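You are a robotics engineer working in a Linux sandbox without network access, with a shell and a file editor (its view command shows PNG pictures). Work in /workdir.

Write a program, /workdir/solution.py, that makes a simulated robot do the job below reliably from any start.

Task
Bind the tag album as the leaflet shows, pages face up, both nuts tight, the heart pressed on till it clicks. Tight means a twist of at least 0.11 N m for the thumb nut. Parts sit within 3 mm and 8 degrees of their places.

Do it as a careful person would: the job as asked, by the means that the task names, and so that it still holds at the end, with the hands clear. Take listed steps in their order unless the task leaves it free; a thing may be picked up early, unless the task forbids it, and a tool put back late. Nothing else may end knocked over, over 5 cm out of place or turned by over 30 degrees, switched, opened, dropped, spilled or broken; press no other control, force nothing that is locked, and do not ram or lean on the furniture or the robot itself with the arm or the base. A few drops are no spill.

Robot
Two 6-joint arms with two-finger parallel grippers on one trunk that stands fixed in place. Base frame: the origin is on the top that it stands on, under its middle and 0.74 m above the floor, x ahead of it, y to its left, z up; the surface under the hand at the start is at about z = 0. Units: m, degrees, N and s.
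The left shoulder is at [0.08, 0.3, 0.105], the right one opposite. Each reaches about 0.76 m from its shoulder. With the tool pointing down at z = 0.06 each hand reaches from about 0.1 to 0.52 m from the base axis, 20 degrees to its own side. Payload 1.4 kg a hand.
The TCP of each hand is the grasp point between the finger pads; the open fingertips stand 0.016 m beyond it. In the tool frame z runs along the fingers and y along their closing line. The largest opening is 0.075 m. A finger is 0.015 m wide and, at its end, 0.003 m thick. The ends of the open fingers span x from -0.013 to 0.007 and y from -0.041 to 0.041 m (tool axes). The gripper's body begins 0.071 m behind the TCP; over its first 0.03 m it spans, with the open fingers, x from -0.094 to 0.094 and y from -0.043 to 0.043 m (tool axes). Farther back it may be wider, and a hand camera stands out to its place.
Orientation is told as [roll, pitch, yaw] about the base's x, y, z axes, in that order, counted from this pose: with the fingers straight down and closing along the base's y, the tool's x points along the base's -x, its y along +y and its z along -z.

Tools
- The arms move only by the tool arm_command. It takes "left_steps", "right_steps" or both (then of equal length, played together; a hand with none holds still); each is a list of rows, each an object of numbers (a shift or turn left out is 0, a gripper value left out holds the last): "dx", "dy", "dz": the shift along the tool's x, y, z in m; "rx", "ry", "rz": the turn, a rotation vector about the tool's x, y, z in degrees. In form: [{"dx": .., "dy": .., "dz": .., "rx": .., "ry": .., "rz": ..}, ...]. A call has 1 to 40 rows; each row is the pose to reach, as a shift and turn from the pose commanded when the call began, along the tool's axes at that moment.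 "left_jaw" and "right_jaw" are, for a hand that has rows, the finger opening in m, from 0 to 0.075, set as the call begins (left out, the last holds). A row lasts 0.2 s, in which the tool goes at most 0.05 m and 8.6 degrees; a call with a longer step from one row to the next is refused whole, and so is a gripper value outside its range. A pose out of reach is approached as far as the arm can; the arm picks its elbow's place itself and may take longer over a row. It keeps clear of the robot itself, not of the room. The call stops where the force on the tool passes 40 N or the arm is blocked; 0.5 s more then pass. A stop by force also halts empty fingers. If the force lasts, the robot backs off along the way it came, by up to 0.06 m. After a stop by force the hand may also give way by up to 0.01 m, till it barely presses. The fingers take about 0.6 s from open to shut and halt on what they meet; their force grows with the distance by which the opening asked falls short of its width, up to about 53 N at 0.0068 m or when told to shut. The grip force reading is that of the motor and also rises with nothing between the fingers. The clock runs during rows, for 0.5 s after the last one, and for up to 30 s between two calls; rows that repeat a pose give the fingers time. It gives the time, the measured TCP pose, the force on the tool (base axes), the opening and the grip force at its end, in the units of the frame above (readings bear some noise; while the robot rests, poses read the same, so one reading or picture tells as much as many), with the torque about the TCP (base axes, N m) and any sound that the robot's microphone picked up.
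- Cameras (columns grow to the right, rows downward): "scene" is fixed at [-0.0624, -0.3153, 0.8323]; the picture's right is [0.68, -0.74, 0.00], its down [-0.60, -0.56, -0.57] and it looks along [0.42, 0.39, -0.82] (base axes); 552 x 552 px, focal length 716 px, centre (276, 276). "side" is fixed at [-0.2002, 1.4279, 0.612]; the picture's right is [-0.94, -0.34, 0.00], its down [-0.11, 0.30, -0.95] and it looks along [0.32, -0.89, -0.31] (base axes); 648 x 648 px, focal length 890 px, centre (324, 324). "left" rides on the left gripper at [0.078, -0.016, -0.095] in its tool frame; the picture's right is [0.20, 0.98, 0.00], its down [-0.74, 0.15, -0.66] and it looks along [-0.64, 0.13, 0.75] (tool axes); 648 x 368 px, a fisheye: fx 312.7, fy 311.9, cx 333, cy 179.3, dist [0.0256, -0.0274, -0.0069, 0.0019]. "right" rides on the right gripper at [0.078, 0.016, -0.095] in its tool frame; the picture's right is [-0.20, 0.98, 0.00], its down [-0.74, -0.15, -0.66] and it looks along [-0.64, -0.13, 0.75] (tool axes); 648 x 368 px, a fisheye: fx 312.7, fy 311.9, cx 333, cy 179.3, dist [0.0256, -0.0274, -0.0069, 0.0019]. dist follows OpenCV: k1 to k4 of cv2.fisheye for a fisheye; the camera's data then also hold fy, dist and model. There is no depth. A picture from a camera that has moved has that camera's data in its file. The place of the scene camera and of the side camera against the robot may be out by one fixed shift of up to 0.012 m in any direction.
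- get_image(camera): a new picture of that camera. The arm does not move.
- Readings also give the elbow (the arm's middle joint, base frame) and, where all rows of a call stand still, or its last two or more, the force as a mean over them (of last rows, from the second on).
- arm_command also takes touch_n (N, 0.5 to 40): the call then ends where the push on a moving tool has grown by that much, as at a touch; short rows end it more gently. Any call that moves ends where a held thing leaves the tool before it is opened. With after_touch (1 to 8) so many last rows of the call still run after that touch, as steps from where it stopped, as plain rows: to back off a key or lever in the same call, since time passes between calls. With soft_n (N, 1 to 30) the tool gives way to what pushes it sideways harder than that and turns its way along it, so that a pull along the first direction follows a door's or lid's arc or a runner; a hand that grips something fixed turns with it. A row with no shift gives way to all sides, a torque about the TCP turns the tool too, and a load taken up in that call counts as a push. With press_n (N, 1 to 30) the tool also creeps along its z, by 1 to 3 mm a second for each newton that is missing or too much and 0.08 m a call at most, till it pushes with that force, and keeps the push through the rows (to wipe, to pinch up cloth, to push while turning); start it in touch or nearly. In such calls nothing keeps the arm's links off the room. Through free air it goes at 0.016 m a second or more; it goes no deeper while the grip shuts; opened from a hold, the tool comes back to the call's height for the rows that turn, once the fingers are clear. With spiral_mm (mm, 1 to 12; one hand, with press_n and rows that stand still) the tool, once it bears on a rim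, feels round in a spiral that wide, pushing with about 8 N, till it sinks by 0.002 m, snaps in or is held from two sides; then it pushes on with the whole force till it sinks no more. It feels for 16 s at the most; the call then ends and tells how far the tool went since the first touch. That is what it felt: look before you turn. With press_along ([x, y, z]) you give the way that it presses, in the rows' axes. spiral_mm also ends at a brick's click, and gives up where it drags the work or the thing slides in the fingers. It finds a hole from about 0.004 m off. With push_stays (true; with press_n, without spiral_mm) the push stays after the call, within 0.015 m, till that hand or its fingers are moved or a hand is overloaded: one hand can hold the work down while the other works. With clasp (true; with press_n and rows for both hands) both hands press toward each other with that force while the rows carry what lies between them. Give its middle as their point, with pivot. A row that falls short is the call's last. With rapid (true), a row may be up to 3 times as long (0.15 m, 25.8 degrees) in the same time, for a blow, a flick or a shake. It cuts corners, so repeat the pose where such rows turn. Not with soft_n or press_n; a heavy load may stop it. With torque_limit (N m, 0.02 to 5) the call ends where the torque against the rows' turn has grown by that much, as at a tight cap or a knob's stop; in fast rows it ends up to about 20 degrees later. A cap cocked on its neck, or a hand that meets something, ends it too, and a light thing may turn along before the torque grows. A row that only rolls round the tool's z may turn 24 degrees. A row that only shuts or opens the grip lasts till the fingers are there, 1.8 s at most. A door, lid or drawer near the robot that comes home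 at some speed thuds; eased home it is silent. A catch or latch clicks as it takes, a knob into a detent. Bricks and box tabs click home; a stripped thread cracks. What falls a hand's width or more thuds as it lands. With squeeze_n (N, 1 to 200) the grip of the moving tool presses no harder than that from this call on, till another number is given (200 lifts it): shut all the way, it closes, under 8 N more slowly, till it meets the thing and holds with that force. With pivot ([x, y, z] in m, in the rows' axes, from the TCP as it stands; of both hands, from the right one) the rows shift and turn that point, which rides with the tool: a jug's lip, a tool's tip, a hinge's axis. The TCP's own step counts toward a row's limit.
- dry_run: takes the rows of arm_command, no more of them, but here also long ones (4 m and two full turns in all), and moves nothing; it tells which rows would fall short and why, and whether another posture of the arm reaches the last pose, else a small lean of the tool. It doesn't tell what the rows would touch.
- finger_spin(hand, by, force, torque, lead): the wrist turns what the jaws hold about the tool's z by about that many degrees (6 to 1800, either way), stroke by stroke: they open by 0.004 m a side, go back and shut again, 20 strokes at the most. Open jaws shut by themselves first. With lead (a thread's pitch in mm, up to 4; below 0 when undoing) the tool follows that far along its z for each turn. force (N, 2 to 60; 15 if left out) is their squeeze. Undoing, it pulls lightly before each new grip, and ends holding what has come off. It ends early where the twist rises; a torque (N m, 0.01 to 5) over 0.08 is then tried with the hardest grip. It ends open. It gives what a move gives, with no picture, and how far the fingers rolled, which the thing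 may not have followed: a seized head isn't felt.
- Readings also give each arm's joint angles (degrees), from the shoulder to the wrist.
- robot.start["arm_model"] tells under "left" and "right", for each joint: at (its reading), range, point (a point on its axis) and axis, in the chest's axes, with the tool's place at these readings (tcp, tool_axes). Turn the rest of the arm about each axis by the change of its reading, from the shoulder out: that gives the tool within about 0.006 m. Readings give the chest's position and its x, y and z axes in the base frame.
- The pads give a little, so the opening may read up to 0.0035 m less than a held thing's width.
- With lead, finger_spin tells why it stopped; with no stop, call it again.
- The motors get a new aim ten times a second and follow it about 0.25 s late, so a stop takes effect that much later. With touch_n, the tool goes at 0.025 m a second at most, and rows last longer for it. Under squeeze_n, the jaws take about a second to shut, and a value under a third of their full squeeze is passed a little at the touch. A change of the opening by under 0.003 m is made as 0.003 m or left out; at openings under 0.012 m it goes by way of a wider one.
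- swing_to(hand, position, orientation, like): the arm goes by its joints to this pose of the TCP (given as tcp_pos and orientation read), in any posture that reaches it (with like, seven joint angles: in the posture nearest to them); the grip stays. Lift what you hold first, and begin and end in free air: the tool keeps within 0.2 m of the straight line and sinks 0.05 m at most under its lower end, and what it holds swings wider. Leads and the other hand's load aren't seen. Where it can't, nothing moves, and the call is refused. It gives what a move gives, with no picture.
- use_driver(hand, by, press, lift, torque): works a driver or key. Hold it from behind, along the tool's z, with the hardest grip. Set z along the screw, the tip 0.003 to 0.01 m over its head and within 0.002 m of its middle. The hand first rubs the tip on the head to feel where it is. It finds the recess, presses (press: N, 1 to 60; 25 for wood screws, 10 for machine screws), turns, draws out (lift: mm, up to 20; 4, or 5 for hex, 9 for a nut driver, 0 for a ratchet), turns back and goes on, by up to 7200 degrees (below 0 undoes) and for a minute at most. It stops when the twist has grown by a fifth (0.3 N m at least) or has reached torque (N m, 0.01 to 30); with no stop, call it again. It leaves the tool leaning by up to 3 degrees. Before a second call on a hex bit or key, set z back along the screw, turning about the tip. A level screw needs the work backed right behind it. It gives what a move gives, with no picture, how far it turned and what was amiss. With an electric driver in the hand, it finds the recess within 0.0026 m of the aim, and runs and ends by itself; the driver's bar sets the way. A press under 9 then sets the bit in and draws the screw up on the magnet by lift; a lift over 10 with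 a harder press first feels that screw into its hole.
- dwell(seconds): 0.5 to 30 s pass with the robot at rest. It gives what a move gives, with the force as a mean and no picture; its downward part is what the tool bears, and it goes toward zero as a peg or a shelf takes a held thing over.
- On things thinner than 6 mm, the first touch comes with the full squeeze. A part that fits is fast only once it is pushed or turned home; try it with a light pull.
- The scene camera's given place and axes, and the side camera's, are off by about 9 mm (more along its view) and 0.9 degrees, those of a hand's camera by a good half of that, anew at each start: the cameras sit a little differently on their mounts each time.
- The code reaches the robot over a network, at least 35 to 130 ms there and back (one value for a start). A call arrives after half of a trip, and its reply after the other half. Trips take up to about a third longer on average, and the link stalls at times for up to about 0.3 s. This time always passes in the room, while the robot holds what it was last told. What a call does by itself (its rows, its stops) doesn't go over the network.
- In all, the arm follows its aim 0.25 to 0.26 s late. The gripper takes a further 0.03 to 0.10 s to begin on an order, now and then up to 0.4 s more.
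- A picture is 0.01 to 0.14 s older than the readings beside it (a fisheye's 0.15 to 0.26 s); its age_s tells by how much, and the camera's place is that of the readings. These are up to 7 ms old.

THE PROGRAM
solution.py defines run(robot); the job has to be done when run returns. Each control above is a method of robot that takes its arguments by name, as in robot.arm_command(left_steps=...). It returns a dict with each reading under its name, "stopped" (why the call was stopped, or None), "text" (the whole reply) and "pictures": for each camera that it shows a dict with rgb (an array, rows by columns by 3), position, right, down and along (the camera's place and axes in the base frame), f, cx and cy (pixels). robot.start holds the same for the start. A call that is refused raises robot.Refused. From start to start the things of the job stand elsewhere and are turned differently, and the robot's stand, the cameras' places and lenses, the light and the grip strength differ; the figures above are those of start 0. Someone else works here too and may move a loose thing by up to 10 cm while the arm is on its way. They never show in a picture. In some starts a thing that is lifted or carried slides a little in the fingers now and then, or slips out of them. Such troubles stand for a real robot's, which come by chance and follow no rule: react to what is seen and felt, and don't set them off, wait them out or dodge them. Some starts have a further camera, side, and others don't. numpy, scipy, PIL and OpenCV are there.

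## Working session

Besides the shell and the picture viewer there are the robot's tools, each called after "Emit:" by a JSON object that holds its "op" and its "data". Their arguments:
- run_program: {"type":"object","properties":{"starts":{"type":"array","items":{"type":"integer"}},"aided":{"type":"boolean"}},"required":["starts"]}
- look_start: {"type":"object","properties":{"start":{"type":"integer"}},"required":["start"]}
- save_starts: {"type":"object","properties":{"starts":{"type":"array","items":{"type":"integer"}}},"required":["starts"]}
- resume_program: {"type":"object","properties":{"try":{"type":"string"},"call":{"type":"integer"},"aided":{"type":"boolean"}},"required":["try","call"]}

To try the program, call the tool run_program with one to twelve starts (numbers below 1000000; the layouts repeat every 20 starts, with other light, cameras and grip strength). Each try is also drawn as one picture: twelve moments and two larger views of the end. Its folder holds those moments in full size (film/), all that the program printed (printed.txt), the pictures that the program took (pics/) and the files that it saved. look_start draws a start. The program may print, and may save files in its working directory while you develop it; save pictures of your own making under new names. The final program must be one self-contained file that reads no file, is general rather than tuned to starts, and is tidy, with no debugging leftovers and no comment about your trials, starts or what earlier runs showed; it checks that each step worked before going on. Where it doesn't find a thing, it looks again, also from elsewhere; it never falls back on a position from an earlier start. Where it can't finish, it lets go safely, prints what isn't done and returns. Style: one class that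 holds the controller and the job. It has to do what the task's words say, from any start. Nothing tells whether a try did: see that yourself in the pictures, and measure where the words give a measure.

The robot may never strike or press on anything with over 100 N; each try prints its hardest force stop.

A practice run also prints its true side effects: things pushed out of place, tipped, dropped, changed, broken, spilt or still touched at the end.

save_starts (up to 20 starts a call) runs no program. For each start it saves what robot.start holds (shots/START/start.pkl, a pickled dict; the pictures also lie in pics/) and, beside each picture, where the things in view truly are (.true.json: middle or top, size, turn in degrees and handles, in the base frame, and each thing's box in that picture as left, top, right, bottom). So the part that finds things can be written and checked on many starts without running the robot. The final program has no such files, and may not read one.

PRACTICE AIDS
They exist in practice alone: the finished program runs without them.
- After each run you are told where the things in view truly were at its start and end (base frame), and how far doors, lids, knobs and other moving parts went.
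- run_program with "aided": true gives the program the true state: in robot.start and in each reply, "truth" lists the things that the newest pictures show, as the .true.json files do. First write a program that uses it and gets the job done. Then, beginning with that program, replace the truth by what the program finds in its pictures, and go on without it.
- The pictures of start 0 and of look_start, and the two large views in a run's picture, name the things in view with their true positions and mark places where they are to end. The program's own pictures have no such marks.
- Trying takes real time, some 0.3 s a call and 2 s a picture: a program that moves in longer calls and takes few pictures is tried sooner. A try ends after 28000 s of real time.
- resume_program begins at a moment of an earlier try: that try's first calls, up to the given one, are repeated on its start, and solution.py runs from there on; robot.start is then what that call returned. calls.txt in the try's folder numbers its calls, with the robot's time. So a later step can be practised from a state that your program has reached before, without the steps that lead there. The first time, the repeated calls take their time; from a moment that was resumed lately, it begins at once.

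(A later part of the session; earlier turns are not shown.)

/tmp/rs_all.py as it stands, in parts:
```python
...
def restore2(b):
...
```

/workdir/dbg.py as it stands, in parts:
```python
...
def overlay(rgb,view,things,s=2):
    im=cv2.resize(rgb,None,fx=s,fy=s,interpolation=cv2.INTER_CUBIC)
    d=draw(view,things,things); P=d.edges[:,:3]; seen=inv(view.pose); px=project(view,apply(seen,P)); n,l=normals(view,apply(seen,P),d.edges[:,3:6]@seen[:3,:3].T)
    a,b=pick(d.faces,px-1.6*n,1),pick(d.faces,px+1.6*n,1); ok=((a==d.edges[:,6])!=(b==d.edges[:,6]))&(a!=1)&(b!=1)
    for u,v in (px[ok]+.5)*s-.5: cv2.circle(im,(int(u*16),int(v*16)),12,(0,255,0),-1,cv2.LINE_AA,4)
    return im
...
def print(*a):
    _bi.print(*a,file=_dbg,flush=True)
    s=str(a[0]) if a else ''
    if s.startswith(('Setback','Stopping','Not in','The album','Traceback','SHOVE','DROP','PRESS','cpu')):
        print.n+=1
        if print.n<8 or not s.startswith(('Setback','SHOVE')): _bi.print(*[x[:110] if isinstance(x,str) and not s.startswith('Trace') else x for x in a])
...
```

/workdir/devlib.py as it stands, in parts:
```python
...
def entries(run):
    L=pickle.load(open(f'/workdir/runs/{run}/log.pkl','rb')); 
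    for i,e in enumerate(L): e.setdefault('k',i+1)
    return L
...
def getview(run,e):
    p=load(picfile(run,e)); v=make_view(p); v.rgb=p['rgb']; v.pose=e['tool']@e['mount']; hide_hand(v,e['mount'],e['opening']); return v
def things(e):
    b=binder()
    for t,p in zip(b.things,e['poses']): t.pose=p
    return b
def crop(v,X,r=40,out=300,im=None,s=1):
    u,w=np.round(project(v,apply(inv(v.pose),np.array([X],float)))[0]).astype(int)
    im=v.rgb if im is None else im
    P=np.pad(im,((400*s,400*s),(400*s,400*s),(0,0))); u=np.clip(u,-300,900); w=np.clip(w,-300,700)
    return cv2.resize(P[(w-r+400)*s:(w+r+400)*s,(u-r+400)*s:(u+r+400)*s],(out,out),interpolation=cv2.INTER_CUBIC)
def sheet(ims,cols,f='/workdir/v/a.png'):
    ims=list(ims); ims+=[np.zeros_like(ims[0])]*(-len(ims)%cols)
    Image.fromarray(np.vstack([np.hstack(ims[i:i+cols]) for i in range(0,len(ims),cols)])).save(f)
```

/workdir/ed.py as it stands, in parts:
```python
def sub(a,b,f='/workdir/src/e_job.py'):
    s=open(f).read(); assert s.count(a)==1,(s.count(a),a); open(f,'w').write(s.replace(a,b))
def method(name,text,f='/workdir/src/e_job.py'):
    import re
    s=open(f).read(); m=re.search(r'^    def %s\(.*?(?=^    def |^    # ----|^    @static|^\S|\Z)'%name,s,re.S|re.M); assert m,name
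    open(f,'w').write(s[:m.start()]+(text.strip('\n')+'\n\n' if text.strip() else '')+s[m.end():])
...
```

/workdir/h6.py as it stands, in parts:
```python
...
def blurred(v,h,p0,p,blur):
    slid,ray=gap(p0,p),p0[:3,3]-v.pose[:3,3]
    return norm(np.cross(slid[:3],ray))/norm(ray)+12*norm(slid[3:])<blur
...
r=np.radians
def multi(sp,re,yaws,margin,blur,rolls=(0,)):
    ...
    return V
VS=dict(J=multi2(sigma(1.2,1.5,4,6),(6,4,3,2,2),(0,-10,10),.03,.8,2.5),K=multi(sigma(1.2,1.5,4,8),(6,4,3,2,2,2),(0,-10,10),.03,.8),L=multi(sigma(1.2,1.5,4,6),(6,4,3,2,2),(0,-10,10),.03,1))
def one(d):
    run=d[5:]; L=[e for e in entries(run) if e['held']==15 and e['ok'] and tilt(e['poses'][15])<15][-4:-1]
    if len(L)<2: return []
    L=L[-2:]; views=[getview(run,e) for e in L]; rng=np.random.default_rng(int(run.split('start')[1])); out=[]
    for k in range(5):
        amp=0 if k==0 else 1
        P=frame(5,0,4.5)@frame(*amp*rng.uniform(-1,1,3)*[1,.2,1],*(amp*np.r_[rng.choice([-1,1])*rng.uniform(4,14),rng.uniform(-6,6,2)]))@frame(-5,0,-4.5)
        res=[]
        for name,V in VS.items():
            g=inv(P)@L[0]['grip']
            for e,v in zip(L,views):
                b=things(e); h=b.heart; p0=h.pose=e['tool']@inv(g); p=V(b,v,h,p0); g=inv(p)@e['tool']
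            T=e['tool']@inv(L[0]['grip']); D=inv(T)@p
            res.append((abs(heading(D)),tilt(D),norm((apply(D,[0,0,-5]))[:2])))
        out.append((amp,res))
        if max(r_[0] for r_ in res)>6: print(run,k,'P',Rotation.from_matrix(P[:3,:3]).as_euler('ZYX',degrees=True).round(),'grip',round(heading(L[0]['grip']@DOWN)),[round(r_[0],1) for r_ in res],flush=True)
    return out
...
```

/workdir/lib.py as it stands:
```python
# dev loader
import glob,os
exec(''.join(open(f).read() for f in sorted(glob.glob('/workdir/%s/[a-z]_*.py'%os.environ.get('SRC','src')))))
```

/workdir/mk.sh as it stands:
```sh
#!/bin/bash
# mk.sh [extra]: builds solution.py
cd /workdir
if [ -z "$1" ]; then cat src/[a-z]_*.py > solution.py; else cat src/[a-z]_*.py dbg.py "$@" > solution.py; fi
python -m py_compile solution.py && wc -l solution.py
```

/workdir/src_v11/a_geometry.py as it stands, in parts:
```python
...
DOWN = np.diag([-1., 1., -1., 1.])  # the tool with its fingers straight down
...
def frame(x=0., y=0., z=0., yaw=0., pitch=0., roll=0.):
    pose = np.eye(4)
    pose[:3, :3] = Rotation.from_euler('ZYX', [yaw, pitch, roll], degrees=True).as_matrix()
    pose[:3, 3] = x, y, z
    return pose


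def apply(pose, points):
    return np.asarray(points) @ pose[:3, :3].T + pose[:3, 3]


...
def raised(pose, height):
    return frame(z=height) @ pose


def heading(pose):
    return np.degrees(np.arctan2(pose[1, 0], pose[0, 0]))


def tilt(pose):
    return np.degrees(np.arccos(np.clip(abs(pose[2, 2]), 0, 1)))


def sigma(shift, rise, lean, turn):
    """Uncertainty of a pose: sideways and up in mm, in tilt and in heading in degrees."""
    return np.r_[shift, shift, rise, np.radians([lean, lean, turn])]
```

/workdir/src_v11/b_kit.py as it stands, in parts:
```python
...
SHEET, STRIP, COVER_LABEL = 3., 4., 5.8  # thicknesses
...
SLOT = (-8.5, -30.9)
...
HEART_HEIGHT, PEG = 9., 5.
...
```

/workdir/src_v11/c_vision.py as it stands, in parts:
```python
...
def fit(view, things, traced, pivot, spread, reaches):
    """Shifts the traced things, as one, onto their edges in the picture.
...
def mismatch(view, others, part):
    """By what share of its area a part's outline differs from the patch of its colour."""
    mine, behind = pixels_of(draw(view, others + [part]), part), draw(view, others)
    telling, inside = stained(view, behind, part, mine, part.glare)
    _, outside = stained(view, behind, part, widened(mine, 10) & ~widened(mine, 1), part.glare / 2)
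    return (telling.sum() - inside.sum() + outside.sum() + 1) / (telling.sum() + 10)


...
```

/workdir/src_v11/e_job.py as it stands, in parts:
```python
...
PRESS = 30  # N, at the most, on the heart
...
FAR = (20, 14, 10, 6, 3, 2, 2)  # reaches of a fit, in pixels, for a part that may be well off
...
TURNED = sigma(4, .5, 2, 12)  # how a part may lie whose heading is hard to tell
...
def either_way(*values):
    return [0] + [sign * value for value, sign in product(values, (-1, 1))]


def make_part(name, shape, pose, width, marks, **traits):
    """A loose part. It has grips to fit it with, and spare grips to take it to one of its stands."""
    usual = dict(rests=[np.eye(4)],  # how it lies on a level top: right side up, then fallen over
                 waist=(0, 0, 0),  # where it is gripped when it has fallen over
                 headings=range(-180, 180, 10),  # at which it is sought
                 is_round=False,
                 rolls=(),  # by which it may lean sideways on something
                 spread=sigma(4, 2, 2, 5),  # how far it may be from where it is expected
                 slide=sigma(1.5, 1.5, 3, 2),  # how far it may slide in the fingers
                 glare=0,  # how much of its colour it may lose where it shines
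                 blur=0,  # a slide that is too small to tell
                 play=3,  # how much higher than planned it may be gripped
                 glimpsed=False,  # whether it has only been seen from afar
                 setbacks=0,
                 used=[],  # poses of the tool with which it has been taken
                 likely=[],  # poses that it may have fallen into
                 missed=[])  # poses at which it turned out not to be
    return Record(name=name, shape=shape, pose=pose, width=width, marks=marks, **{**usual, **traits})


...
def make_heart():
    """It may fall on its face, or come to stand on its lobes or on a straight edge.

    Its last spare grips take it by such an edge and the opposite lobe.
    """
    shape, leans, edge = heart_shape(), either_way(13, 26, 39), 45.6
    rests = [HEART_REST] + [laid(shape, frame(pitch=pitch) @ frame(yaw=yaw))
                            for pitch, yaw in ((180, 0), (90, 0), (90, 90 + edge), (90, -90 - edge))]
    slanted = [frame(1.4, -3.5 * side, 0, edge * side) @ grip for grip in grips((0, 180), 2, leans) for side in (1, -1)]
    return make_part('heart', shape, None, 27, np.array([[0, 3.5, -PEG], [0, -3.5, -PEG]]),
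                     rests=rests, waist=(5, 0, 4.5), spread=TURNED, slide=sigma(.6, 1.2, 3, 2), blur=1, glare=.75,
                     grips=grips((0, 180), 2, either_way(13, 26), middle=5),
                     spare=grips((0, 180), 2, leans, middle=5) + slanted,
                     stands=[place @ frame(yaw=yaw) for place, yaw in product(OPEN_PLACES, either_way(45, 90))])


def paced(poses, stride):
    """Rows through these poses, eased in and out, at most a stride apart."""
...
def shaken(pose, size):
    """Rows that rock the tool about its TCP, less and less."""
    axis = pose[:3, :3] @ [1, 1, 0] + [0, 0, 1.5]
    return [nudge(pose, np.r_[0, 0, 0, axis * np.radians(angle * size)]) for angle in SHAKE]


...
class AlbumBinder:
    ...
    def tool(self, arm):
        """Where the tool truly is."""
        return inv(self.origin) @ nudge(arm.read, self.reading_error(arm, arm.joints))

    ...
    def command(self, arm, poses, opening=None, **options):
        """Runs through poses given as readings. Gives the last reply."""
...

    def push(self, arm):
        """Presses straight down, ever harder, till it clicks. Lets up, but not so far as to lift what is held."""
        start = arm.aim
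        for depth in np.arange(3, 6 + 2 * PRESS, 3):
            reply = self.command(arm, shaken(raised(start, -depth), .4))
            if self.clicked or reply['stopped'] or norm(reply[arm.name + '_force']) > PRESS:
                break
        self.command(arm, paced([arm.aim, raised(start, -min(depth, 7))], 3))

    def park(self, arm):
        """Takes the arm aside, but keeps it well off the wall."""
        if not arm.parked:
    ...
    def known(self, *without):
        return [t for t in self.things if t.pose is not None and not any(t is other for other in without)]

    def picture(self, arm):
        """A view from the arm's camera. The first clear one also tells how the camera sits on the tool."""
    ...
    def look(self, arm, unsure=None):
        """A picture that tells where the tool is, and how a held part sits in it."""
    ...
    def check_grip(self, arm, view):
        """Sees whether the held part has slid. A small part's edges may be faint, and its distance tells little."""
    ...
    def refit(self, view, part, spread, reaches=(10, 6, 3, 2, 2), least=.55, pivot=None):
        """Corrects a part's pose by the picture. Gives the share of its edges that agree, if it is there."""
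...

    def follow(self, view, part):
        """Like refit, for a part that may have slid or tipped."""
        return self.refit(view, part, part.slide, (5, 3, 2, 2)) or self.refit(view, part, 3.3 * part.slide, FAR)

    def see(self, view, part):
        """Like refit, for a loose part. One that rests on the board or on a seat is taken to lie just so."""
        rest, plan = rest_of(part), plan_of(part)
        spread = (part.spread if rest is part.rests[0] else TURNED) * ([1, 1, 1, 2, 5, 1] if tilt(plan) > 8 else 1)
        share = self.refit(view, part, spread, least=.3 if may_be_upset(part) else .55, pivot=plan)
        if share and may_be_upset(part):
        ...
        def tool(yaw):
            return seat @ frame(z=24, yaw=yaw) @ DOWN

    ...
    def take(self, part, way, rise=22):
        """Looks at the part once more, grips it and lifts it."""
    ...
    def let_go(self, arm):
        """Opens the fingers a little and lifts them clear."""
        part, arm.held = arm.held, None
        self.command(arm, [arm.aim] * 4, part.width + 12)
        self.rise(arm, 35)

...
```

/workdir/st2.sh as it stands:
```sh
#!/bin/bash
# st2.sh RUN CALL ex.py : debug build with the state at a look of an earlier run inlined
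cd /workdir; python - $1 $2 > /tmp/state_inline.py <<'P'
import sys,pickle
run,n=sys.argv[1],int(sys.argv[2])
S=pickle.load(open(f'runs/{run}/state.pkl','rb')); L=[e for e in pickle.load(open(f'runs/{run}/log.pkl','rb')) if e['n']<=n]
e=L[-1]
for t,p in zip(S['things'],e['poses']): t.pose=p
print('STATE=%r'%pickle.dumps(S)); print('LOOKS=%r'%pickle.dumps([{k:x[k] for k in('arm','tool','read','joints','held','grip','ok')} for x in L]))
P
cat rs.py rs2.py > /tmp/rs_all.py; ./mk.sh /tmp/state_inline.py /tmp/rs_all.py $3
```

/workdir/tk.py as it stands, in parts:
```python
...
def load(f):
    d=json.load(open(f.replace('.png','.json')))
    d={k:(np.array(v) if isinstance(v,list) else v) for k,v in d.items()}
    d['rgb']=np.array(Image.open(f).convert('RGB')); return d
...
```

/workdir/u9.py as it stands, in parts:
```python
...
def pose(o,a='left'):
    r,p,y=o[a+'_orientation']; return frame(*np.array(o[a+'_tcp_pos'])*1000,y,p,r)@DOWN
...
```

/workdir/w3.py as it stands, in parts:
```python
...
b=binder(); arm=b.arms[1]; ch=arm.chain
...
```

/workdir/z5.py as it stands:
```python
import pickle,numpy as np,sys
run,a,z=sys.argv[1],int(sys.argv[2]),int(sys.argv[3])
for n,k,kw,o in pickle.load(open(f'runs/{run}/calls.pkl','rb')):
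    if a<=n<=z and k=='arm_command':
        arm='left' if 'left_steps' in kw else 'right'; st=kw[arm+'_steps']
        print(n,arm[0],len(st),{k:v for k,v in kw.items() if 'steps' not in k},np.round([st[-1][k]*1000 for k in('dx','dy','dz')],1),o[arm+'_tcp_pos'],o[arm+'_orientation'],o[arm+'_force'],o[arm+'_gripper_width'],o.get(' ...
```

```bash
cd /workdir && python z5.py 062_start104 610 630 | cut -c1-220; python z5.py 060_start84 610 630 | cut -c1-220
```

```text
610 l 20 {} [-2.9  0.3  7.4] [0.2296, 0.0957, 0.0615] [-0.5, 22.8, 179.0] [-0.9, 0.1, -0.1] 0.0269 None 
612 l 3 {'squeeze_n': 55, 'left_jaw': 0.0} [ 0.  0. -0.] [0.2297, 0.0959, 0.0615] [-0.5, 22.8, 179.1] [-1.3, -0.4, -0.3] 0.0263 None 
613 l 13 {} [-1.2  0.   2.8] [0.2301, 0.0955, 0.0611] [-0.6, 23.1, 178.9] [-1.5, 1.9, 2.1] 0.0263 None 
614 l 13 {} [-1.2  0.   2.8] [0.2303, 0.0953, 0.0608] [-0.6, 23.3, 179.0] [-2.1, -0.1, 4.2] 0.0263 None 
615 l 13 {} [-1.2  0.   2.8] [0.2306, 0.0954, 0.0601] [-0.4, 24.0, 178.9] [-3.1, 0.5, 5.6] 0.0263 None 
616 l 13 {} [-1.2  0.   2.8] [0.2307, 0.0953, 0.0595] [-0.4, 24.6, 178.9] [-4.9, 1.3, 7.5] 0.0263 None 
617 l 13 {} [-1.2  0.   2.8] [0.2308, 0.0952, 0.0591] [-0.5, 24.8, 178.7] [-6.9, 2.5, 10.4] 0.0263 None 
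618 l 13 {} [-1.2  0.   2.8] [0.2308, 0.0952, 0.0587] [-0.7, 25.0, 178.5] [-8.8, 2.4, 11.3] 0.0263 None 
619 l 13 {} [-1.2  0.   2.8] [0.2308, 0.0952, 0.0584] [-0.5, 25.4, 178.5] [-10.5, 3.3, 14.7] 0.0263 None 
620 l 13 {} [-1.2  0.   2.8] [0.2309, 0.095, 0.0579] [-0.7, 25.7, 178.4] [-12.4, 2.1, 16.6] 0.0263 None 
621 l 13 {} [-1.2  0.   2.8] [0.231, 0.095, 0.0575] [-0.7, 26.2, 178.3] [-13.4, 3.4, 17.5] 0.0263 None 
622 l 13 {} [-1.2  0.   2.8] [0.231, 0.0952, 0.0557] [-1.1, 26.4, 178.1] [-14.4, 4.3, 19.6] 0.0263 None 
623 l 13 {} [-1.2  0.   2.8] [0.2309, 0.0953, 0.0551] [-1.0, 26.6, 177.9] [-15.7, 3.5, 21.3] 0.0263 None 
624 l 13 {} [-1.2  0.   2.8] [0.231, 0.0952, 0.0547] [-1.4, 27.3, 177.7] [-17.2, 5.1, 23.4] 0.0263 None 
625 l 13 {} [-1.2  0.   2.8] [0.2312, 0.0953, 0.0548] [-1.4, 27.8, 177.8] [-20.4, 3.8, 25.8] 0.0263 None 
626 l 17 {} [ 12.3  -0.4 -29.5] [0.2319, 0.0949, 0.0599] [-0.3, 24.5, 178.9] [-4.2, 2.2, 3.1] 0.0263 None 
627 l 4 {'left_jaw': 0.039} [0. 0. 0.] [0.2326, 0.0926, 0.06] [0.4, 24.5, 179.0] [-1.9, 0.4, 3.2] 0.0392 None 
628 l 19 {} [ 18.9   2.6 -37. ] [0.2323, 0.093, 0.095] [0.6, 24.5, 178.9] [-0.7, -1.0, 0.0] 0.0392 None 
611 l 3 {'squeeze_n': 55, 'left_jaw': 0.0} [ 0.  0. -0.] [0.2313, 0.0955, 0.0612] [-0.4, 23.6, -180.0] [-1.2, 0.8, 0.7] 0.0261 None 
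612 l 13 {} [-1.2  0.   2.8] [0.2315, 0.0957, 0.0609] [-0.4, 23.7, -179.9] [-0.6, -0.5, 2.7] 0.0261 None 
613 l 13 {} [-1.2  0.   2.8] [0.2321, 0.0959, 0.0603] [-0.4, 24.4, 179.9] [-3.3, 1.1, 4.9] 0.0261 None 
614 l 13 {} [-1.2  0.   2.8] [0.2322, 0.0957, 0.06] [-0.3, 24.6, 179.8] [-3.5, 0.7, 6.9] 0.0261 None 
615 l 13 {} [-1.2  0.   2.8] [0.2322, 0.0955, 0.0597] [-0.3, 25.1, -180.0] [-4.7, 1.5, 7.7] 0.0261 None 
616 l 13 {} [-1.2  0.   2.8] [0.2322, 0.0954, 0.0593] [-0.3, 25.3, 179.8] [-6.5, 2.6, 10.7] 0.0261 None 
617 l 13 {} [-1.2  0.   2.8] [0.2325, 0.0954, 0.0589] [-0.2, 25.9, 179.7] [-7.8, 1.7, 12.7] 0.0261 None 
618 l 13 {} [-1.2  0.   2.8] [0.2325, 0.0952, 0.0584] [-0.6, 26.1, 179.4] [-9.5, 1.7, 15.2] 0.0261 None 
619 l 13 {} [-1.2  0.   2.8] [0.2327, 0.0948, 0.058] [-0.5, 26.7, 179.4] [-10.3, 2.2, 16.5] 0.0261 None 
620 l 13 {} [-1.2  0.   2.8] [0.2324, 0.0951, 0.0566] [-0.8, 27.0, 179.2] [-13.3, 4.2, 17.7] 0.0261 None 
621 l 13 {} [-1.2  0.   2.8] [0.2326, 0.0951, 0.0559] [-0.9, 27.3, 179.0] [-13.0, 3.0, 18.9] 0.0261 None 
622 l 13 {} [-1.2  0.   2.8] [0.2327, 0.095, 0.0554] [-1.0, 27.7, 178.8] [-13.7, 4.5, 20.3] 0.0261 None 
623 l 13 {} [-1.2  0.   2.8] [0.2329, 0.0951, 0.0545] [-1.2, 28.3, 178.7] [-18.4, 4.6, 22.6] 0.0261 None 
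624 l 13 {} [-1.2  0.   2.8] [0.2331, 0.095, 0.0543] [-1.2, 28.5, 178.5] [-18.7, 5.0, 26.0] 0.0261 None 
625 l 17 {} [ 12.6  -0.2 -29.4] [0.2337, 0.095, 0.0594] [-0.2, 25.4, 180.0] [-2.8, 0.8, 4.7] 0.0261 None 
626 l 4 {'left_jaw': 0.039} [ 0.  0. -0.] [0.2345, 0.0925, 0.06] [0.4, 25.5, -179.9] [-0.6, -0.4, 2.5] 0.0394 None 
627 l 19 {} [ 20.2   3.1 -37.2] [0.2347, 0.0933, 0.0938] [0.3, 25.5, -179.9] [0.0, 0.6, 0.1] 0.0394 None 
```

```bash
cd /workdir && cat > h7.py <<'E'
import pickle,numpy as np,glob,sys
for run in sorted(sum((glob.glob(f'runs/{p}_*') for p in sys.argv[1:]),[])):
    try: C=[c for c in pickle.load(open(run+'/calls.pkl','rb')) if c[1]=='arm_command']
    except Exception: continue
    J=[m for m,c in enumerate(C) if c[2].get('squeeze_n')==55]
    if not J: continue
    j=J[-1]; arm='left' if 'left_steps' in C[j][2] else 'right'
    i=next(m for m in range(j+1,len(C)) if len(C[m][2].get(arm+'_steps',[]))!=13 or arm+'_jaw' in C[m][2] or abs(C[m][2][arm+'_steps'][-1]['dz'])>6)-1
    F=lambda m:C[m][3][arm+'_force']; P=lambda m:np.array(C[m][3][arm+'_tcp_pos'])*1000
    print(run[5:],arm[0],C[j][3][arm+'_orientation'],'n',i-j,'F0',F(j),'F',F(i-1),F(i),'dP',(P(i)-P(j)).round(1),'after',F(i+1),'open',(P(i+2)-P(i+1)).round(1),'snap' in (C[i][3].get('heard') or ''))
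E
python h7.py 060 062
```

```text
060_start76 l [-5.0, -0.4, 0.1] n 8 F0 [0.6, 1.6, 1.9] F [0.5, -0.2, 10.4] [0.6, 1.0, 10.1] dP [-0.4 -0.8 -5.1] after [-2.5, 0.8, 1.5] open [ 0.4 -0.2 -0.1] True
060_start77 r [3.4, -13.2, -4.2] n 9 F0 [-1.0, -0.5, 1.0] F [-0.6, -2.2, 12.0] [-1.9, -3.3, 14.6] dP [ 0.6 -0.9 -2.7] after [-1.0, -2.4, 1.7] open [-0.3  0.3 -3.2] True
060_start78 r [1.7, -3.3, 3.7] n 12 F0 [0.8, 0.5, 1.3] F [0.1, -0.8, 13.6] [1.6, -1.0, 15.6] dP [-0.1 -0.4 -3.6] after [-1.3, -2.3, 1.6] open [-0.2 -0.4 -2. ] True
060_start79 l [-1.4, -25.9, -0.4] n 8 F0 [0.0, 0.8, -0.7] F [-4.8, 1.6, 15.8] [-4.7, 2.1, 17.5] dP [ 0.3  0.4 -2.3] after [-3.5, 2.7, 2.4] open [0.5 0.  0.6] True
060_start80 l [-2.0, -26.2, 1.6] n 11 F0 [-0.3, 0.5, 0.0] F [-3.5, 2.0, 12.7] [-4.6, 1.3, 16.0] dP [ 0.8  0.3 -3.3] after [-1.3, 2.7, -0.2] open [-0.3 -1.  -0.3] True
060_start81 l [2.0, 3.1, -3.4] n 9 F0 [-0.4, 0.9, 1.3] F [0.2, 1.8, 12.1] [1.3, 1.1, 16.1] dP [-0.4 -0.1 -3.3] after [-1.4, 2.2, 2.9] open [ 0.2 -0.3 -0.8] True
060_start82 l [0.3, -24.0, -3.3] n 6 F0 [0.4, -0.3, 0.1] F [-3.2, 0.8, 13.4] [-4.0, 2.3, 13.8] dP [ 0.7  0.2 -2.7] after [-2.4, 2.4, 5.0] open [-0.8  0.3 -2.3] True
060_start83 l [1.3, -27.6, -4.4] n 9 F0 [0.7, 0.4, 1.1] F [-2.2, 2.4, 13.5] [-3.9, 2.4, 14.0] dP [ 0.5  0.6 -2.9] after [-2.7, 2.2, 2.3] open [-0.1 -0.3  0.5] True
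060_start84 l [-0.4, 23.6, -180.0] n 13 F0 [-1.2, 0.8, 0.7] F [-18.4, 4.6, 22.6] [-18.7, 5.0, 26.0] dP [ 1.8 -0.5 -6.9] after [-2.8, 0.8, 4.7] open [ 0.8 -2.5  0.6] False
060_start85 r [4.8, -16.7, -3.3] n 14 F0 [-0.5, -0.7, 0.2] F [-1.3, -4.0, 12.6] [-2.4, -3.4, 14.9] dP [ 0.1 -0.9 -3.4] after [-0.9, -2.9, 0.9] open [-0.4  0.2 -1.2] True
060_start86 r [-1.8, -14.4, 1.2] n 11 F0 [-0.4, -0.5, 0.0] F [-2.7, -1.6, 12.7] [-0.9, -0.9, 15.2] dP [ 0.2 -0.3 -3.6] after [0.2, -0.7, 2.6] open [-0.3  0.4 -0.1] True
060_start87 r [0.0, -26.0, 0.4] n 12 F0 [1.1, 1.2, 1.7] F [-4.2, -3.2, 11.5] [-4.2, -2.5, 14.7] dP [ 1.  -0.8 -3.7] after [-2.1, -1.7, 1.7] open [-0.1  0.3 -1.8] True
062_start100 l [-1.9, -26.2, 1.4] n 11 F0 [-2.0, 3.0, -1.2] F [-3.8, 3.1, 13.5] [-4.6, 2.9, 14.7] dP [ 0.1 -0.2 -3.4] after [-1.7, 2.3, 1.7] open [-0.3  0.  -2.9] True
062_start101 l [2.1, 3.0, -2.6] n 9 F0 [0.0, 0.5, 0.6] F [0.4, 1.7, 12.6] [0.4, 1.1, 14.6] dP [-0.1  0.3 -2.5] after [-1.7, 1.5, 1.2] open [ 0.5  0.  -2.5] True
062_start102 l [0.1, -23.7, -3.4] n 6 F0 [-1.6, 0.7, 1.2] F [-3.2, 1.6, 12.1] [-4.4, 1.4, 15.1] dP [ 0.1  0.3 -2.4] after [-3.6, 0.5, 6.2] open [-0.1  0.9 -3.3] True
062_start103 l [1.4, -27.6, -4.0] n 11 F0 [0.2, -0.6, 1.5] F [-3.7, 1.8, 15.6] [-1.7, 1.1, 0.3] dP [ 0.6  0.3 -1.6] after [-1.3, 0.5, 1.2] open [ 0.1 -0.6 34.1] False
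062_start104 l [-0.5, 22.8, 179.1] n 13 F0 [-1.3, -0.4, -0.3] F [-17.2, 5.1, 23.4] [-20.4, 3.8, 25.8] dP [ 1.5 -0.6 -6.7] after [-4.2, 2.2, 3.1] open [ 0.7 -2.3  0.1] False
062_start115 r [-2.0, -15.0, 1.8] n 7 F0 [-0.3, -0.2, 0.1] F [-1.6, -1.5, 10.0] [-2.2, -2.1, 10.4] dP [ 0.4 -0.3 -2.7] after [-2.0, -1.4, 2.6] open [-0.3  0.5 -1.6] True
062_start135 r [0.5, -14.6, 0.8] n 9 F0 [0.1, -1.4, 0.8] F [-1.7, -3.2, 12.6] [-2.1, -1.6, 13.6] dP [ 0.2 -0.5 -2.7] after [-2.8, -2.2, 1.4] open [ 0.1  0.5 -0.4] True
062_start95 r [-1.0, -13.6, 1.5] n 9 F0 [-0.6, 0.2, -0.2] F [-2.1, -2.6, 10.9] [-1.1, -0.8, 14.1] dP [ 0.4 -0.4 -3.4] after [-2.2, -1.5, 0.8] open [ 0.  -0.1 -0.9] True
```

```bash
cd /workdir && cat > e20.py <<'E'
from ed import *
method('follow','''    def follow(self, view, part):
        """Like refit, for a part that may have slid, tipped or swivelled."""
        expected, verdicts = part.pose, []
        for number, swivel in enumerate(part.swivels):
            part.pose = expected @ swivel
            verdicts.append((self.refit(view, part, part.slide, part.reaches) - .03 * bool(number), part.pose))
        verdict, part.pose = max(verdicts, key=lambda one: one[0])
        return verdict or self.refit(view, part, 3.3 * part.slide, FAR)
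''')
sub("self.refit(view, part, part.slide, part.reaches)","self.refit(view, part, part.slide, (5, 3, 2, 2))")
sub("""                 glare=0,  #""","""                 swivels=[np.eye(4)],  # turns in the fingers that a fit would not follow by itself
                 glare=0,  #""")
sub("""np.array([[0, 3.5, -PEG], [0, -3.5, -PEG]]),
                     rests=rests, waist=(5, 0, 4.5), spread=TURNED, slide=sigma(.6, 1.2, 3, 2), blur=1, glare=.75,
""","""np.array([[0, 7, -PEG], [0, -7, -PEG]]),
                     rests=rests, waist=(5, 0, 4.5), spread=TURNED, slide=sigma(1.2, 1.5, 4, 6), blur=.9, glare=.75,
                     swivels=[frame(5, yaw=yaw) @ frame(-5) for yaw in either_way(10)],
""")
method('push','''    def push(self, arm):
        """Presses down ever harder, giving way sideways, till it clicks. Lets up, but does not lift what is held."""
        start, aside = arm.aim, np.zeros(2)
        for depth in np.arange(3, 6 + 2 * PRESS, 3):
            reply = self.command(arm, shaken(frame(*aside, -depth) @ start, .4))
            force = np.array(reply[arm.name + '_force'])
            if self.clicked or reply['stopped'] or norm(force) > PRESS:
                break
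            aside += .3 * (force - np.clip(force, -3, 3))[:2]
        self.command(arm, paced([arm.aim, raised(start, -min(depth, 7))], 3))
''')
E
python e20.py && awk 'length>120' src/*.py; grep -n "def follow" -A9 src/e_job.py; python - <<'E'
s=open('/workdir/h6.py').read()
a=s.index('VS=dict(J'); b=s.index('def one(')
s=s[:a]+'''def REAL(b,v,h,p0):
    arm=b.arms[0]; arm.held=h; arm.mount=np.eye(4)
    try: b.check_grip(arm,v)
    except Setback: print('SETBACK'); return p0
    return h.pose
VS=dict(REAL=REAL,N=multi(sigma(1.2,1.5,4,6),(6,4,3,2,2),(0,-10,10),.03,.9))
'''+s[b:]
open('/workdir/h8.py','w').write(s)
E
time python h8.py 059 060 062
```

```text
465:    def follow(self, view, part):
466-        """Like refit, for a part that may have slid, tipped or swivelled."""
467-        expected, verdicts = part.pose, []
468-        for number, swivel in enumerate(part.swivels):
469-            part.pose = expected @ swivel
470-            verdicts.append((self.refit(view, part, part.slide, (5, 3, 2, 2)) - .03 * bool(number), part.pose))
471-        verdict, part.pose = max(verdicts, key=lambda one: one[0])
472-        return verdict or self.refit(view, part, 3.3 * part.slide, FAR)
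473-
474-    def see(self, view, part):
059_start60 3 P [9. 6. 5.] grip 0 [np.float64(13.5), np.float64(14.0)]
059_start63 3 P [ 9. -3. -6.] grip 0 [np.float64(9.5), np.float64(2.8)]
060_start76 2 P [6. 4. 5.] grip 0 [np.float64(6.9), np.float64(4.4)]
060_start79 0 P [0. 0. 0.] grip 4 [np.float64(8.6), np.float64(2.6)]
060_start79 2 P [-12.  -3.   5.] grip 4 [np.float64(6.6), np.float64(6.4)]
060_start79 4 P [13.  5.  5.] grip 4 [np.float64(13.6), np.float64(13.5)]
062_start100 3 P [7. 4. 4.] grip 0 [np.float64(13.6), np.float64(7.2)]
unperturbed 30
REAL yaw mean 0.6 p90 2.4 max 8.6 | tilt mean 0.3 p90 1.1 max 3.2 | peg mean 0.1 p90 0.3 max 0.8 yaw>7: 1
N   yaw mean 0.3 p90 1.4 max 2.8 | tilt mean 0.4 p90 1.2 max 4.6 | peg mean 0.1 p90 0.5 max 0.7 yaw>7: 0
perturbed 120
REAL yaw mean 2.0 p90 3.8 max 13.6 | tilt mean 2.7 p90 5.4 max 7.9 | peg mean 0.7 p90 1.2 max 1.8 yaw>7: 4
N   yaw mean 1.8 p90 3.5 max 14.0 | tilt mean 2.8 p90 5.6 max 8.0 | peg mean 0.7 p90 1.3 max 1.8 yaw>7: 3
real	1m43.282s
user	3m11.135s
sys	0m0.540s
```

```bash
cd /workdir && cat > h9.py <<'E'
from devlib import *
import sys
o=[]
for run in sys.argv[1:]:
    L=[e for e in entries(run) if e['held']==15 and e['ok']][-4:-1]
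    for e in L[-2:]:
        v=getview(run,e); b=things(e); h=b.heart; X=apply(h.pose,[0,0,5]); p0=h.pose; s=''
        for y in (-10,-5,0,5,10):
            h.pose=q=p0@frame(5,yaw=y)@frame(-5); sh,(a,),(w,)=fit(v,b.known(),[h],q,sigma(1.2,1.5,4,6),(6,4,3,2,2)); h.pose=sh@q
            s+=' | %d: %.0f %.0f %.0f s%.2f m%.2f'%(y,*Rotation.from_matrix((inv(p0)@h.pose)[:3,:3]).as_euler('ZYX',degrees=True),a/w,mismatch(v,b.known(h),h))
        h.pose=p0; print(run,e['n'],s)
        for im,k in ((None,1),(overlay(v.rgb,v,b.known(),3),3)): o.append(crop(v,X,50,350,im,k).copy())
sheet(o,4)
E
python h9.py 060_start79 059_start60 062_start100 059_start63
```

```text
060_start79 547  | -10: -9 -1 -1 s0.53 m0.15 | -5: -6 -1 0 s0.61 m0.14 | 0: -3 -1 2 s0.58 m0.14 | 5: 2 1 2 s0.65 m0.14 | 10: 5 1 3 s0.58 m0.15
060_start79 549  | -10: -4 -1 -2 s0.81 m0.04 | -5: -2 -1 -1 s0.84 m0.03 | 0: 1 -0 -0 s0.84 m0.03 | 5: 3 -1 0 s0.90 m0.03 | 10: 7 0 2 s0.81 m0.04
059_start60 688  | -10: -9 -1 -1 s0.56 m0.09 | -5: -5 -1 -0 s0.63 m0.08 | 0: -2 -1 1 s0.55 m0.07 | 5: 2 0 2 s0.61 m0.08 | 10: 5 1 4 s0.62 m0.09
059_start60 690  | -10: -4 -1 -2 s0.86 m0.02 | -5: -2 -1 -2 s0.90 m0.02 | 0: -0 -0 -1 s0.94 m0.01 | 5: 2 -0 0 s0.85 m0.01 | 10: 6 1 2 s0.79 m0.01
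062_start100 611  | -10: -5 -0 -2 s0.63 m0.03 | -5: -2 -1 -0 s0.73 m0.01 | 0: 1 -1 1 s0.74 m0.01 | 5: 3 -1 1 s0.71 m0.00 | 10: 6 1 3 s0.67 m0.01
062_start100 613  | -10: -5 0 -2 s0.66 m0.03 | -5: -1 -1 -1 s0.71 m0.01 | 0: 1 -1 0 s0.75 m0.01 | 5: 3 -1 1 s0.74 m0.01 | 10: 7 1 3 s0.67 m0.02
059_start63 573  | -10: -6 1 -2 s0.88 m0.05 | -5: -3 -0 -1 s0.93 m0.04 | 0: 0 -0 0 s0.92 m0.04 | 5: 3 -0 1 s0.91 m0.04 | 10: 5 -0 2 s0.87 m0.04
059_start63 575  | -10: -14 -1 2 s0.55 m0.13 | -5: -9 -1 4 s0.57 m0.12 | 0: 1 -1 -1 s0.60 m0.05 | 5: 4 -1 -1 s0.58 m0.05 | 10: 9 0 -0 s0.49 m0.04
```

View /workdir/v/a.png

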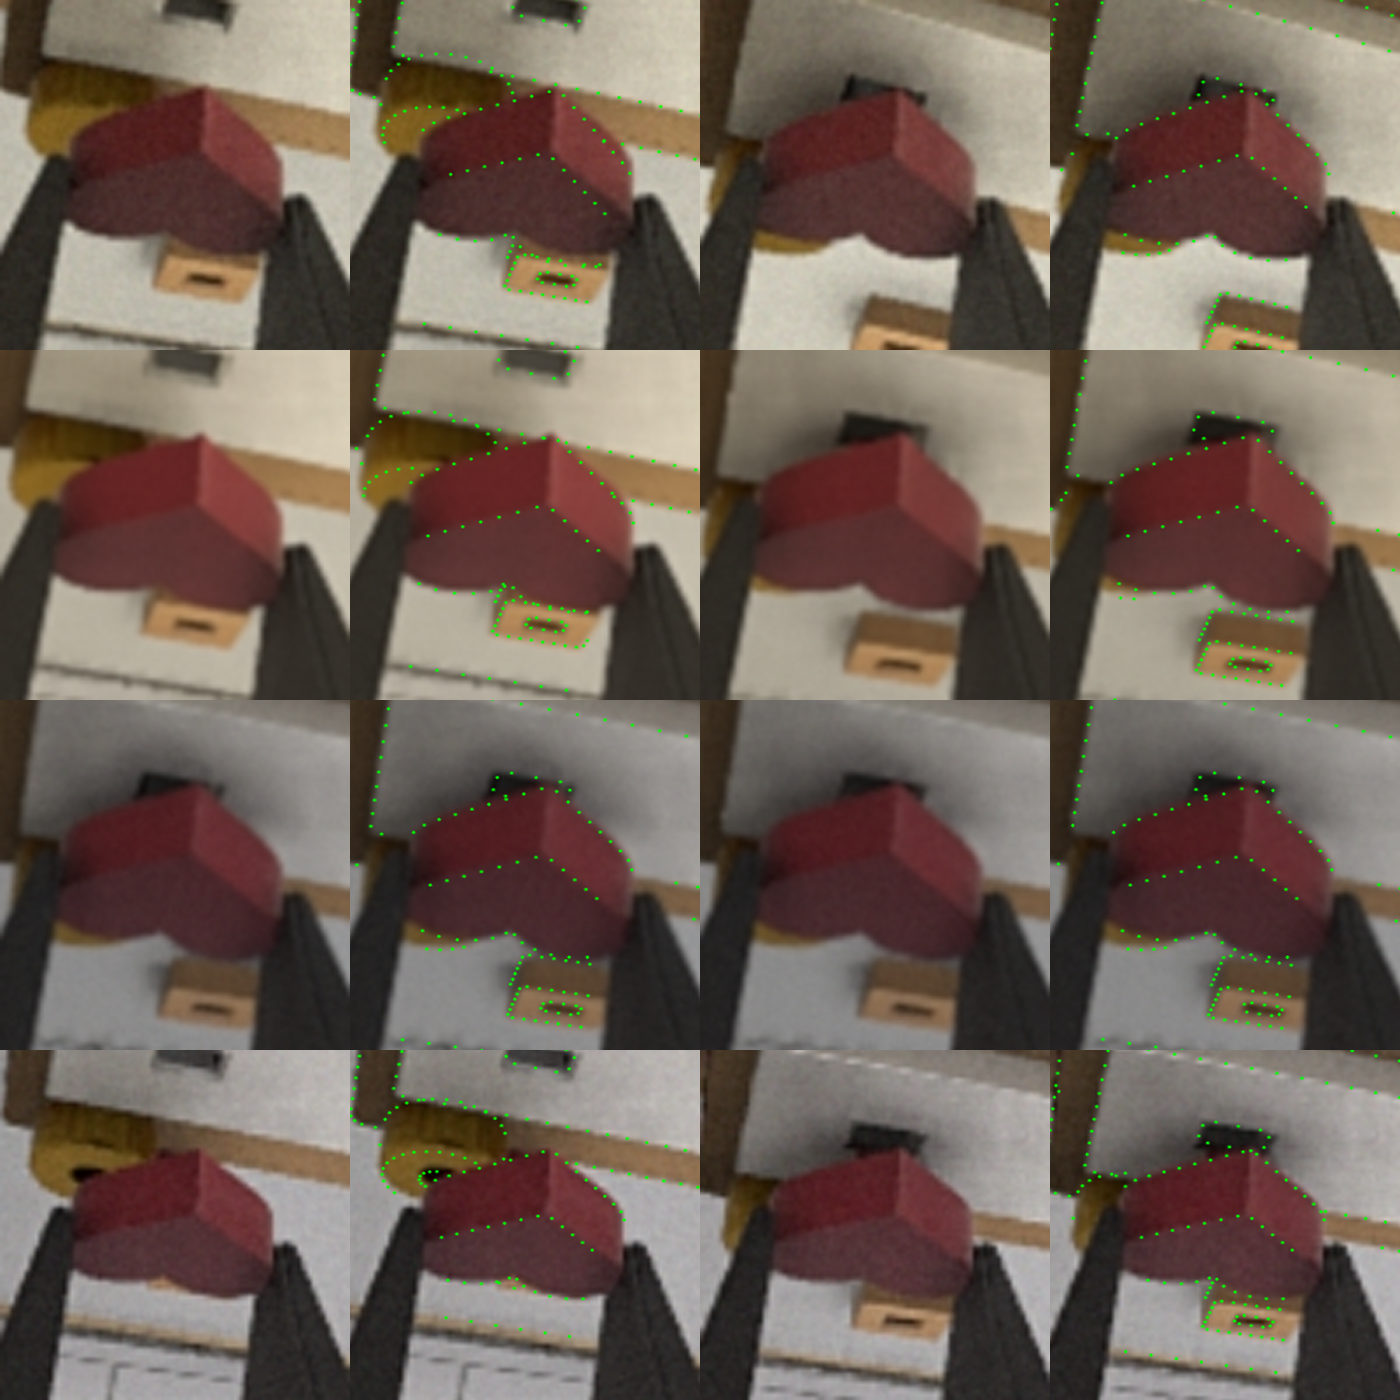

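```bash
cd /workdir && python - <<'E'
s=open('/workdir/h6.py').read()
a=s.index('VS=dict(J'); b=s.index('def one(')
s=s[:a]+'''def piv(sp,re,blur,yaws=(0,),margin=.03):
    def V(b,v,h,p0):
        best=(0,p0)
        for y in yaws:
            h.pose=q=p0@frame(5,yaw=y)@frame(-5)
            s,(a,),(w,)=fit(v,b.known(),[h],q@frame(5,0,4.5),sp,re); t=a/max(w,14)
            if t>.55 and t-margin*(y!=0)>best[0]: best=(t-margin*(y!=0),s@q)
        h.pose=p0; p=best[1]
        if not best[0]:
            s,(a,),(w,)=fit(v,b.known(),[h],p0@frame(5,0,4.5),3.3*sp,FAR)
            if a/max(w,14)>.55: p=s@p0
        return p0 if blurred(v,h,p0,p,blur) else p
    return V
VS=dict(P1=piv(np.r_[1,.3,1.2,r(3),r(3),r(8)],(6,4,3,2,2),.8),P2=piv(np.r_[1,.2,1.2,r(3),r(3),r(12)],(8,6,4,3,2,2),.8),P3=piv(np.r_[1,.3,1.2,r(3),r(3),r(8)],(5,3,2,2),.8,(0,-10,10)))
'''+s[b:]
open('/workdir/h10.py','w').write(s)
s=s[:s.index('def one(')]+'''
for d in sorted(glob.glob('runs/062_*')):
    run=d[5:]; C={n:o for n,k,kw,o in pickle.load(open(d+'/calls.pkl','rb'))}
    L=[e for e in entries(run) if e['held']==15]; k=max(i for i,e in enumerate(L) if tilt(e['poses'][15])>15); g0=L[k]['grip']; L=L[k+1:]
    G={n:g0 for n in VS}
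    for e in L:
        v=getview(run,e); T=[t for t in C[e['n']].get('truth',[]) if 'heart' in t['name']]; out=[]
        for n,V in VS.items():
            b=things(e); h=b.heart; p0=h.pose=e['tool']@inv(G[n]); p=V(b,v,h,p0); G[n]=inv(p)@e['tool']
            out.append('%5.1f %5.1f %5.1f'%tuple(Rotation.from_matrix(p[:3,:3]).as_euler('ZYX',degrees=True)))
        print(run[4:],e['n'],'true %2.0f t%s |'%((T[0]['yaw']+90+180)%360-180,T[0]['tilt']),' | '.join(out))
'''
open('/workdir/h11.py','w').write(s)
E
export SRC=src_v11; python h11.py; time python h10.py 059 060 062
```

```text
start100 609 true  2 t2 |   0.2   0.2   0.1 |   0.2   0.2   0.1 |   0.2   0.2   0.1
start100 611 true  1 t3 |  -1.2   0.1   0.1 |  -1.2   0.1   0.1 |  -1.2   0.1   0.1
start100 613 true  1 t2 |  -1.0   0.0  -0.2 |  -1.0   0.0  -0.2 |  -1.0   0.0  -0.2
start100 615 true  1 t2 |  -0.9  -0.3  -0.3 |  -0.9  -0.3  -0.3 |  -0.9  -0.3  -0.3
start101 534 true  1 t0 |   0.1  -0.1   0.1 |   0.1  -0.1   0.1 |   0.1  -0.1   0.1
start101 536 true  0 t0 |  -0.2   0.0  -0.1 |  -0.2   0.0  -0.1 |  -0.2   0.0  -0.1
start101 538 true  1 t0 |  -0.1  -0.2  -0.2 |  -0.1  -0.2  -0.2 |  -0.1  -0.2  -0.2
start102 530 true  0 t1 |  -0.3   0.3  -0.1 |  -0.3   0.3  -0.1 |  -0.3   0.3  -0.1
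start102 532 true  0 t1 |  -0.9   0.0  -0.1 |  -0.9   0.0  -0.1 |  -0.9   0.0  -0.1
start102 534 true  0 t0 |  -0.8  -0.3  -0.3 |  -0.8  -0.3  -0.3 |  -0.8  -0.3  -0.3
start103 557 true  0 t0 |   0.4   0.4   0.1 |   0.4   0.4   0.1 |   0.4   0.4   0.1
start103 559 true -1 t1 |  -1.4  -0.1  -0.0 |  -1.4  -0.1  -0.0 |  -1.4  -0.1  -0.0
start103 561 true -2 t0 |  -1.5  -0.2  -0.0 |  -1.5  -0.2  -0.0 |  -1.5  -0.2  -0.0
start104 607 true -2 t4 |  -0.0  -0.2  -0.2 |  -0.0  -0.2  -0.2 |  -0.0  -0.2  -0.2
start104 609 true -3 t3 |  -2.7  -0.7  -0.2 |  -3.4  -1.0  -0.5 |  -0.8  -0.1   0.1
start104 611 true -3 t3 |  -2.9  -0.8  -0.4 |  -3.5  -1.0  -0.7 |  -0.9  -0.2  -0.1
start115 576 true  4 t6 |  -1.8   0.6   1.7 |  -1.8   0.5   1.6 |  -1.8   0.5   1.7
start115 578 true  3 t4 |  -2.1   0.3  -0.7 |  -2.1   0.3  -0.7 |  -2.1   0.3  -0.7
start115 580 true  4 t4 |  -1.5   0.3  -0.8 |  -1.5   0.3  -0.8 |  -1.5   0.3  -0.7
start115 582 true  4 t4 |  -1.7   0.0  -0.9 |  -1.6   0.0  -1.0 |  -1.7   0.0  -0.9
start135 497 true -1 t0 |  -0.2   0.3  -0.0 |  -0.2   0.3  -0.0 |  -0.2   0.3  -0.0
start135 499 true -1 t1 |  -0.4  -0.1  -0.0 |  -0.4  -0.1  -0.0 |  -3.1   0.2  -0.6
start135 501 true -1 t1 |  -0.3  -0.2  -0.1 |  -0.3  -0.2  -0.1 |  -3.0   0.1  -0.6
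start135 503 true -1 t1 |  -0.6  -0.2  -0.2 |  -0.6  -0.2  -0.2 |  -3.3   0.2  -0.8
start135 505 true -1 t1 |  -0.5  -0.3  -0.2 |  -0.5  -0.3  -0.2 |  -3.1   0.1  -0.8
start135 507 true -1 t1 |  -0.4  -0.5   0.1 |  -0.4  -0.5   0.1 |  -3.1  -0.1  -0.5
start95 562 true  1 t1 |  -0.3   0.4  -0.2 |  -0.3   0.4  -0.2 |  -0.3   0.4  -0.2
start95 564 true  2 t1 |   0.0   0.0   0.0 |   0.0   0.0   0.0 |   0.0   0.0   0.0
start95 566 true  1 t1 |  -0.2  -0.4  -0.1 |  -0.2  -0.4  -0.1 |  -0.2  -0.4  -0.1
059_start68 4 P [10.  1.  4.] grip 0 [np.float64(6.7), np.float64(4.8), np.float64(2.4)]
059_start60 3 P [9. 6. 5.] grip 0 [np.float64(7.1), np.float64(6.2), np.float64(7.3)]
059_start63 3 P [ 9. -3. -6.] grip 0 [np.float64(2.4), np.float64(14.9), np.float64(16.6)]
059_start63 4 P [12. -0.  2.] grip 0 [np.float64(15.3), np.float64(4.1), np.float64(2.3)]
059_start72 1 P [-13.  -2.   2.] grip 0 [np.float64(14.8), np.float64(14.2), np.float64(2.0)]
059_start72 2 P [ 9.  3. -4.] grip 0 [np.float64(2.3), np.float64(4.7), np.float64(7.1)]
060_start76 2 P [6. 4. 5.] grip 0 [np.float64(7.5), np.float64(7.4), np.float64(7.4)]
059_start72 3 P [10. -5. -0.] grip 0 [np.float64(9.5), np.float64(10.3), np.float64(1.0)]
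059_start73 3 P [5. 2. 5.] grip 0 [np.float64(8.0), np.float64(8.6), np.float64(8.0)]
060_start79 0 P [0. 0. 0.] grip 4 [np.float64(6.1), np.float64(8.1), np.float64(10.4)]
059_start75 1 P [ 8.  4. -6.] grip 0 [np.float64(4.8), np.float64(6.2), np.float64(4.8)]
060_start79 2 P [-12.  -3.   5.] grip 4 [np.float64(10.2), np.float64(12.8), np.float64(9.9)]
060_start79 3 P [13. -5. -0.] grip 4 [np.float64(12.5), np.float64(13.2), np.float64(10.4)]
060_start79 4 P [13.  5.  5.] grip 4 [np.float64(16.6), np.float64(16.6), np.float64(16.5)]
060_start80 1 P [12. -2.  1.] grip 1 [np.float64(6.2), np.float64(5.3), np.float64(0.4)]
060_start80 4 P [12. -0. -1.] grip 1 [np.float64(6.5), np.float64(5.9), np.float64(2.0)]
060_start87 1 P [-13.  -6.  -5.] grip 0 [np.float64(9.5), np.float64(5.6), np.float64(2.5)]
060_start83 2 P [13.  1.  6.] grip -1 [np.float64(6.9), np.float64(5.4), np.float64(6.7)]
060_start87 4 P [-11.   2.  -3.] grip 0 [np.float64(6.9), np.float64(2.8), np.float64(6.8)]
062_start100 3 P [7. 4. 4.] grip 0 [np.float64(7.2), np.float64(7.2), np.float64(7.2)]
062_start102 4 P [-9.  6.  6.] grip 0 [np.float64(4.0), np.float64(7.2), np.float64(0.5)]
unperturbed 30
P1  yaw mean 0.4 p90 0.3 max 6.1 | tilt mean 0.2 p90 0.1 max 3.1 | peg mean 0.1 p90 0.0 max 0.9 yaw>7: 0
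P2  yaw mean 0.5 p90 0.6 max 8.1 | tilt mean 0.2 p90 0.7 max 2.4 | peg mean 0.1 p90 0.3 max 1.0 yaw>7: 1
P3  yaw mean 0.7 p90 2.1 max 10.4 | tilt mean 0.2 p90 0.8 max 1.6 | peg mean 0.1 p90 0.2 max 1.0 yaw>7: 1
perturbed 120
P1  yaw mean 3.0 p90 6.9 max 16.6 | tilt mean 3.5 p90 5.7 max 10.1 | peg mean 0.7 p90 1.2 max 2.8 yaw>7: 11
P2  yaw mean 3.1 p90 5.9 max 16.6 | tilt mean 3.5 p90 5.4 max 10.1 | peg mean 0.7 p90 1.2 max 2.7 yaw>7: 10
P3  yaw mean 2.3 p90 5.4 max 16.6 | tilt mean 3.2 p90 5.5 max 7.1 | peg mean 0.7 p90 1.2 max 2.0 yaw>7: 9
real	1m35.193s
user	2m55.826s
sys	0m0.666s
```

```bash
cd /workdir && cat ex21.py rs.py rs2.py; tail -3 runs/062_start115/calls.txt
```

```text
VERBOSE=False
def main(b):
    restore2(b); k=[a.held for a in b.arms if a.held][0]; i=[k is t for t in b.nuts].index(True); p=b.nuts[i]; p.setbacks=1; p.pose=None
    for a in b.arms: a.parked=a.held is None; a.held=None
    try: b.persist(b.fasten,p,POSTS[i])
    finally: b.withdraw(); _bi.print(open('debug.txt').read()[:2500])
def restore(b):
    S=_pk.loads(STATE)
    b.origin=S['origin']
    for t,u in zip(b.things,S['things']): t.pose=u.pose
    for a,u in zip(b.arms,S['arms']): a.mount,a.sightings,a.errors=u.mount,u.sightings,u.errors
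def tr(b,name='nut'):
    T=b.robot.truth or []
    return [(t['name'][:9],t['centre'],t['yaw'],t['tilt']) for t in T if name in t['name'] and t['centre'][2]>.025]
def restore2(b):
    restore(b); L=_pk.loads(LOOKS)
    for a in b.arms:
        a.sightings=[]; read,joints=a.read,a.joints
        for e in L:
            if e['arm']==a.name and e['ok']: a.read,a.joints=e['read'],e['joints']; b.learn(a,e['tool'])
        a.read,a.joints=read,joints
        if L[-1]['arm']==a.name and L[-1]['held'] is not None: a.held=b.things[L[-1]['held']]; a.grip=L[-1]['grip']; a.source=a.held.stands[0]
593 1509.2 s arm_command
594 1509.3 s get_image
595 1516.2 s arm_command
```

```bash
cd /workdir && unset SRC; cat > ex23.py <<'E'
VERBOSE=False
def main(b):
    restore2(b); arm=b.arms[1]; b.arms[0].parked=True; h=b.heart; goal=b.cover.pose@frame(*SLOT,SHEET+COVER_LABEL)
    def say(w):
        T=[(t['name'][:11],t['centre'],t['yaw'],t['tilt']) for t in b.robot.truth if t['name'].startswith(('heart','album front'))]
        _bi.print(w,T,'tool yaw %.1f'%heading(b.tool(arm)@DOWN),b.robot.last.get('heard'))
    def measure():
        v=b.look(arm,h); h.pose=goal; s=b.refit(v,h,sigma(1.5,.3,.3,12)); _bi.print('  measured %.1f share %.2f'%(heading(inv(goal)@h.pose),s))
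    measure(); say('start')
    for turn in (-6,12):
        way=b.way(h,h.pose,[h.pose],h.grips,[arm]); b.take(h,way,0); say('gripped')
        b.command(arm,[arm.aim]*3,0,squeeze_n=55)
        base=arm.aim; c=(b.origin@goal)[:3,3]
        for a in (turn/2,turn):
            p=frame(*c,a)@frame(*-c)@base
            r=b.command(arm,paced([arm.aim,p],2)+shaken(p,.5)); _bi.print('  torque',r['right_wrist_torque'],r['right_force']); b.picture(arm); say('turned %g'%a)
        b.let_go(arm); measure(); say('released')
E
./st2.sh 062_start115 594 ex23.py
```

```text
2007 solution.py
```

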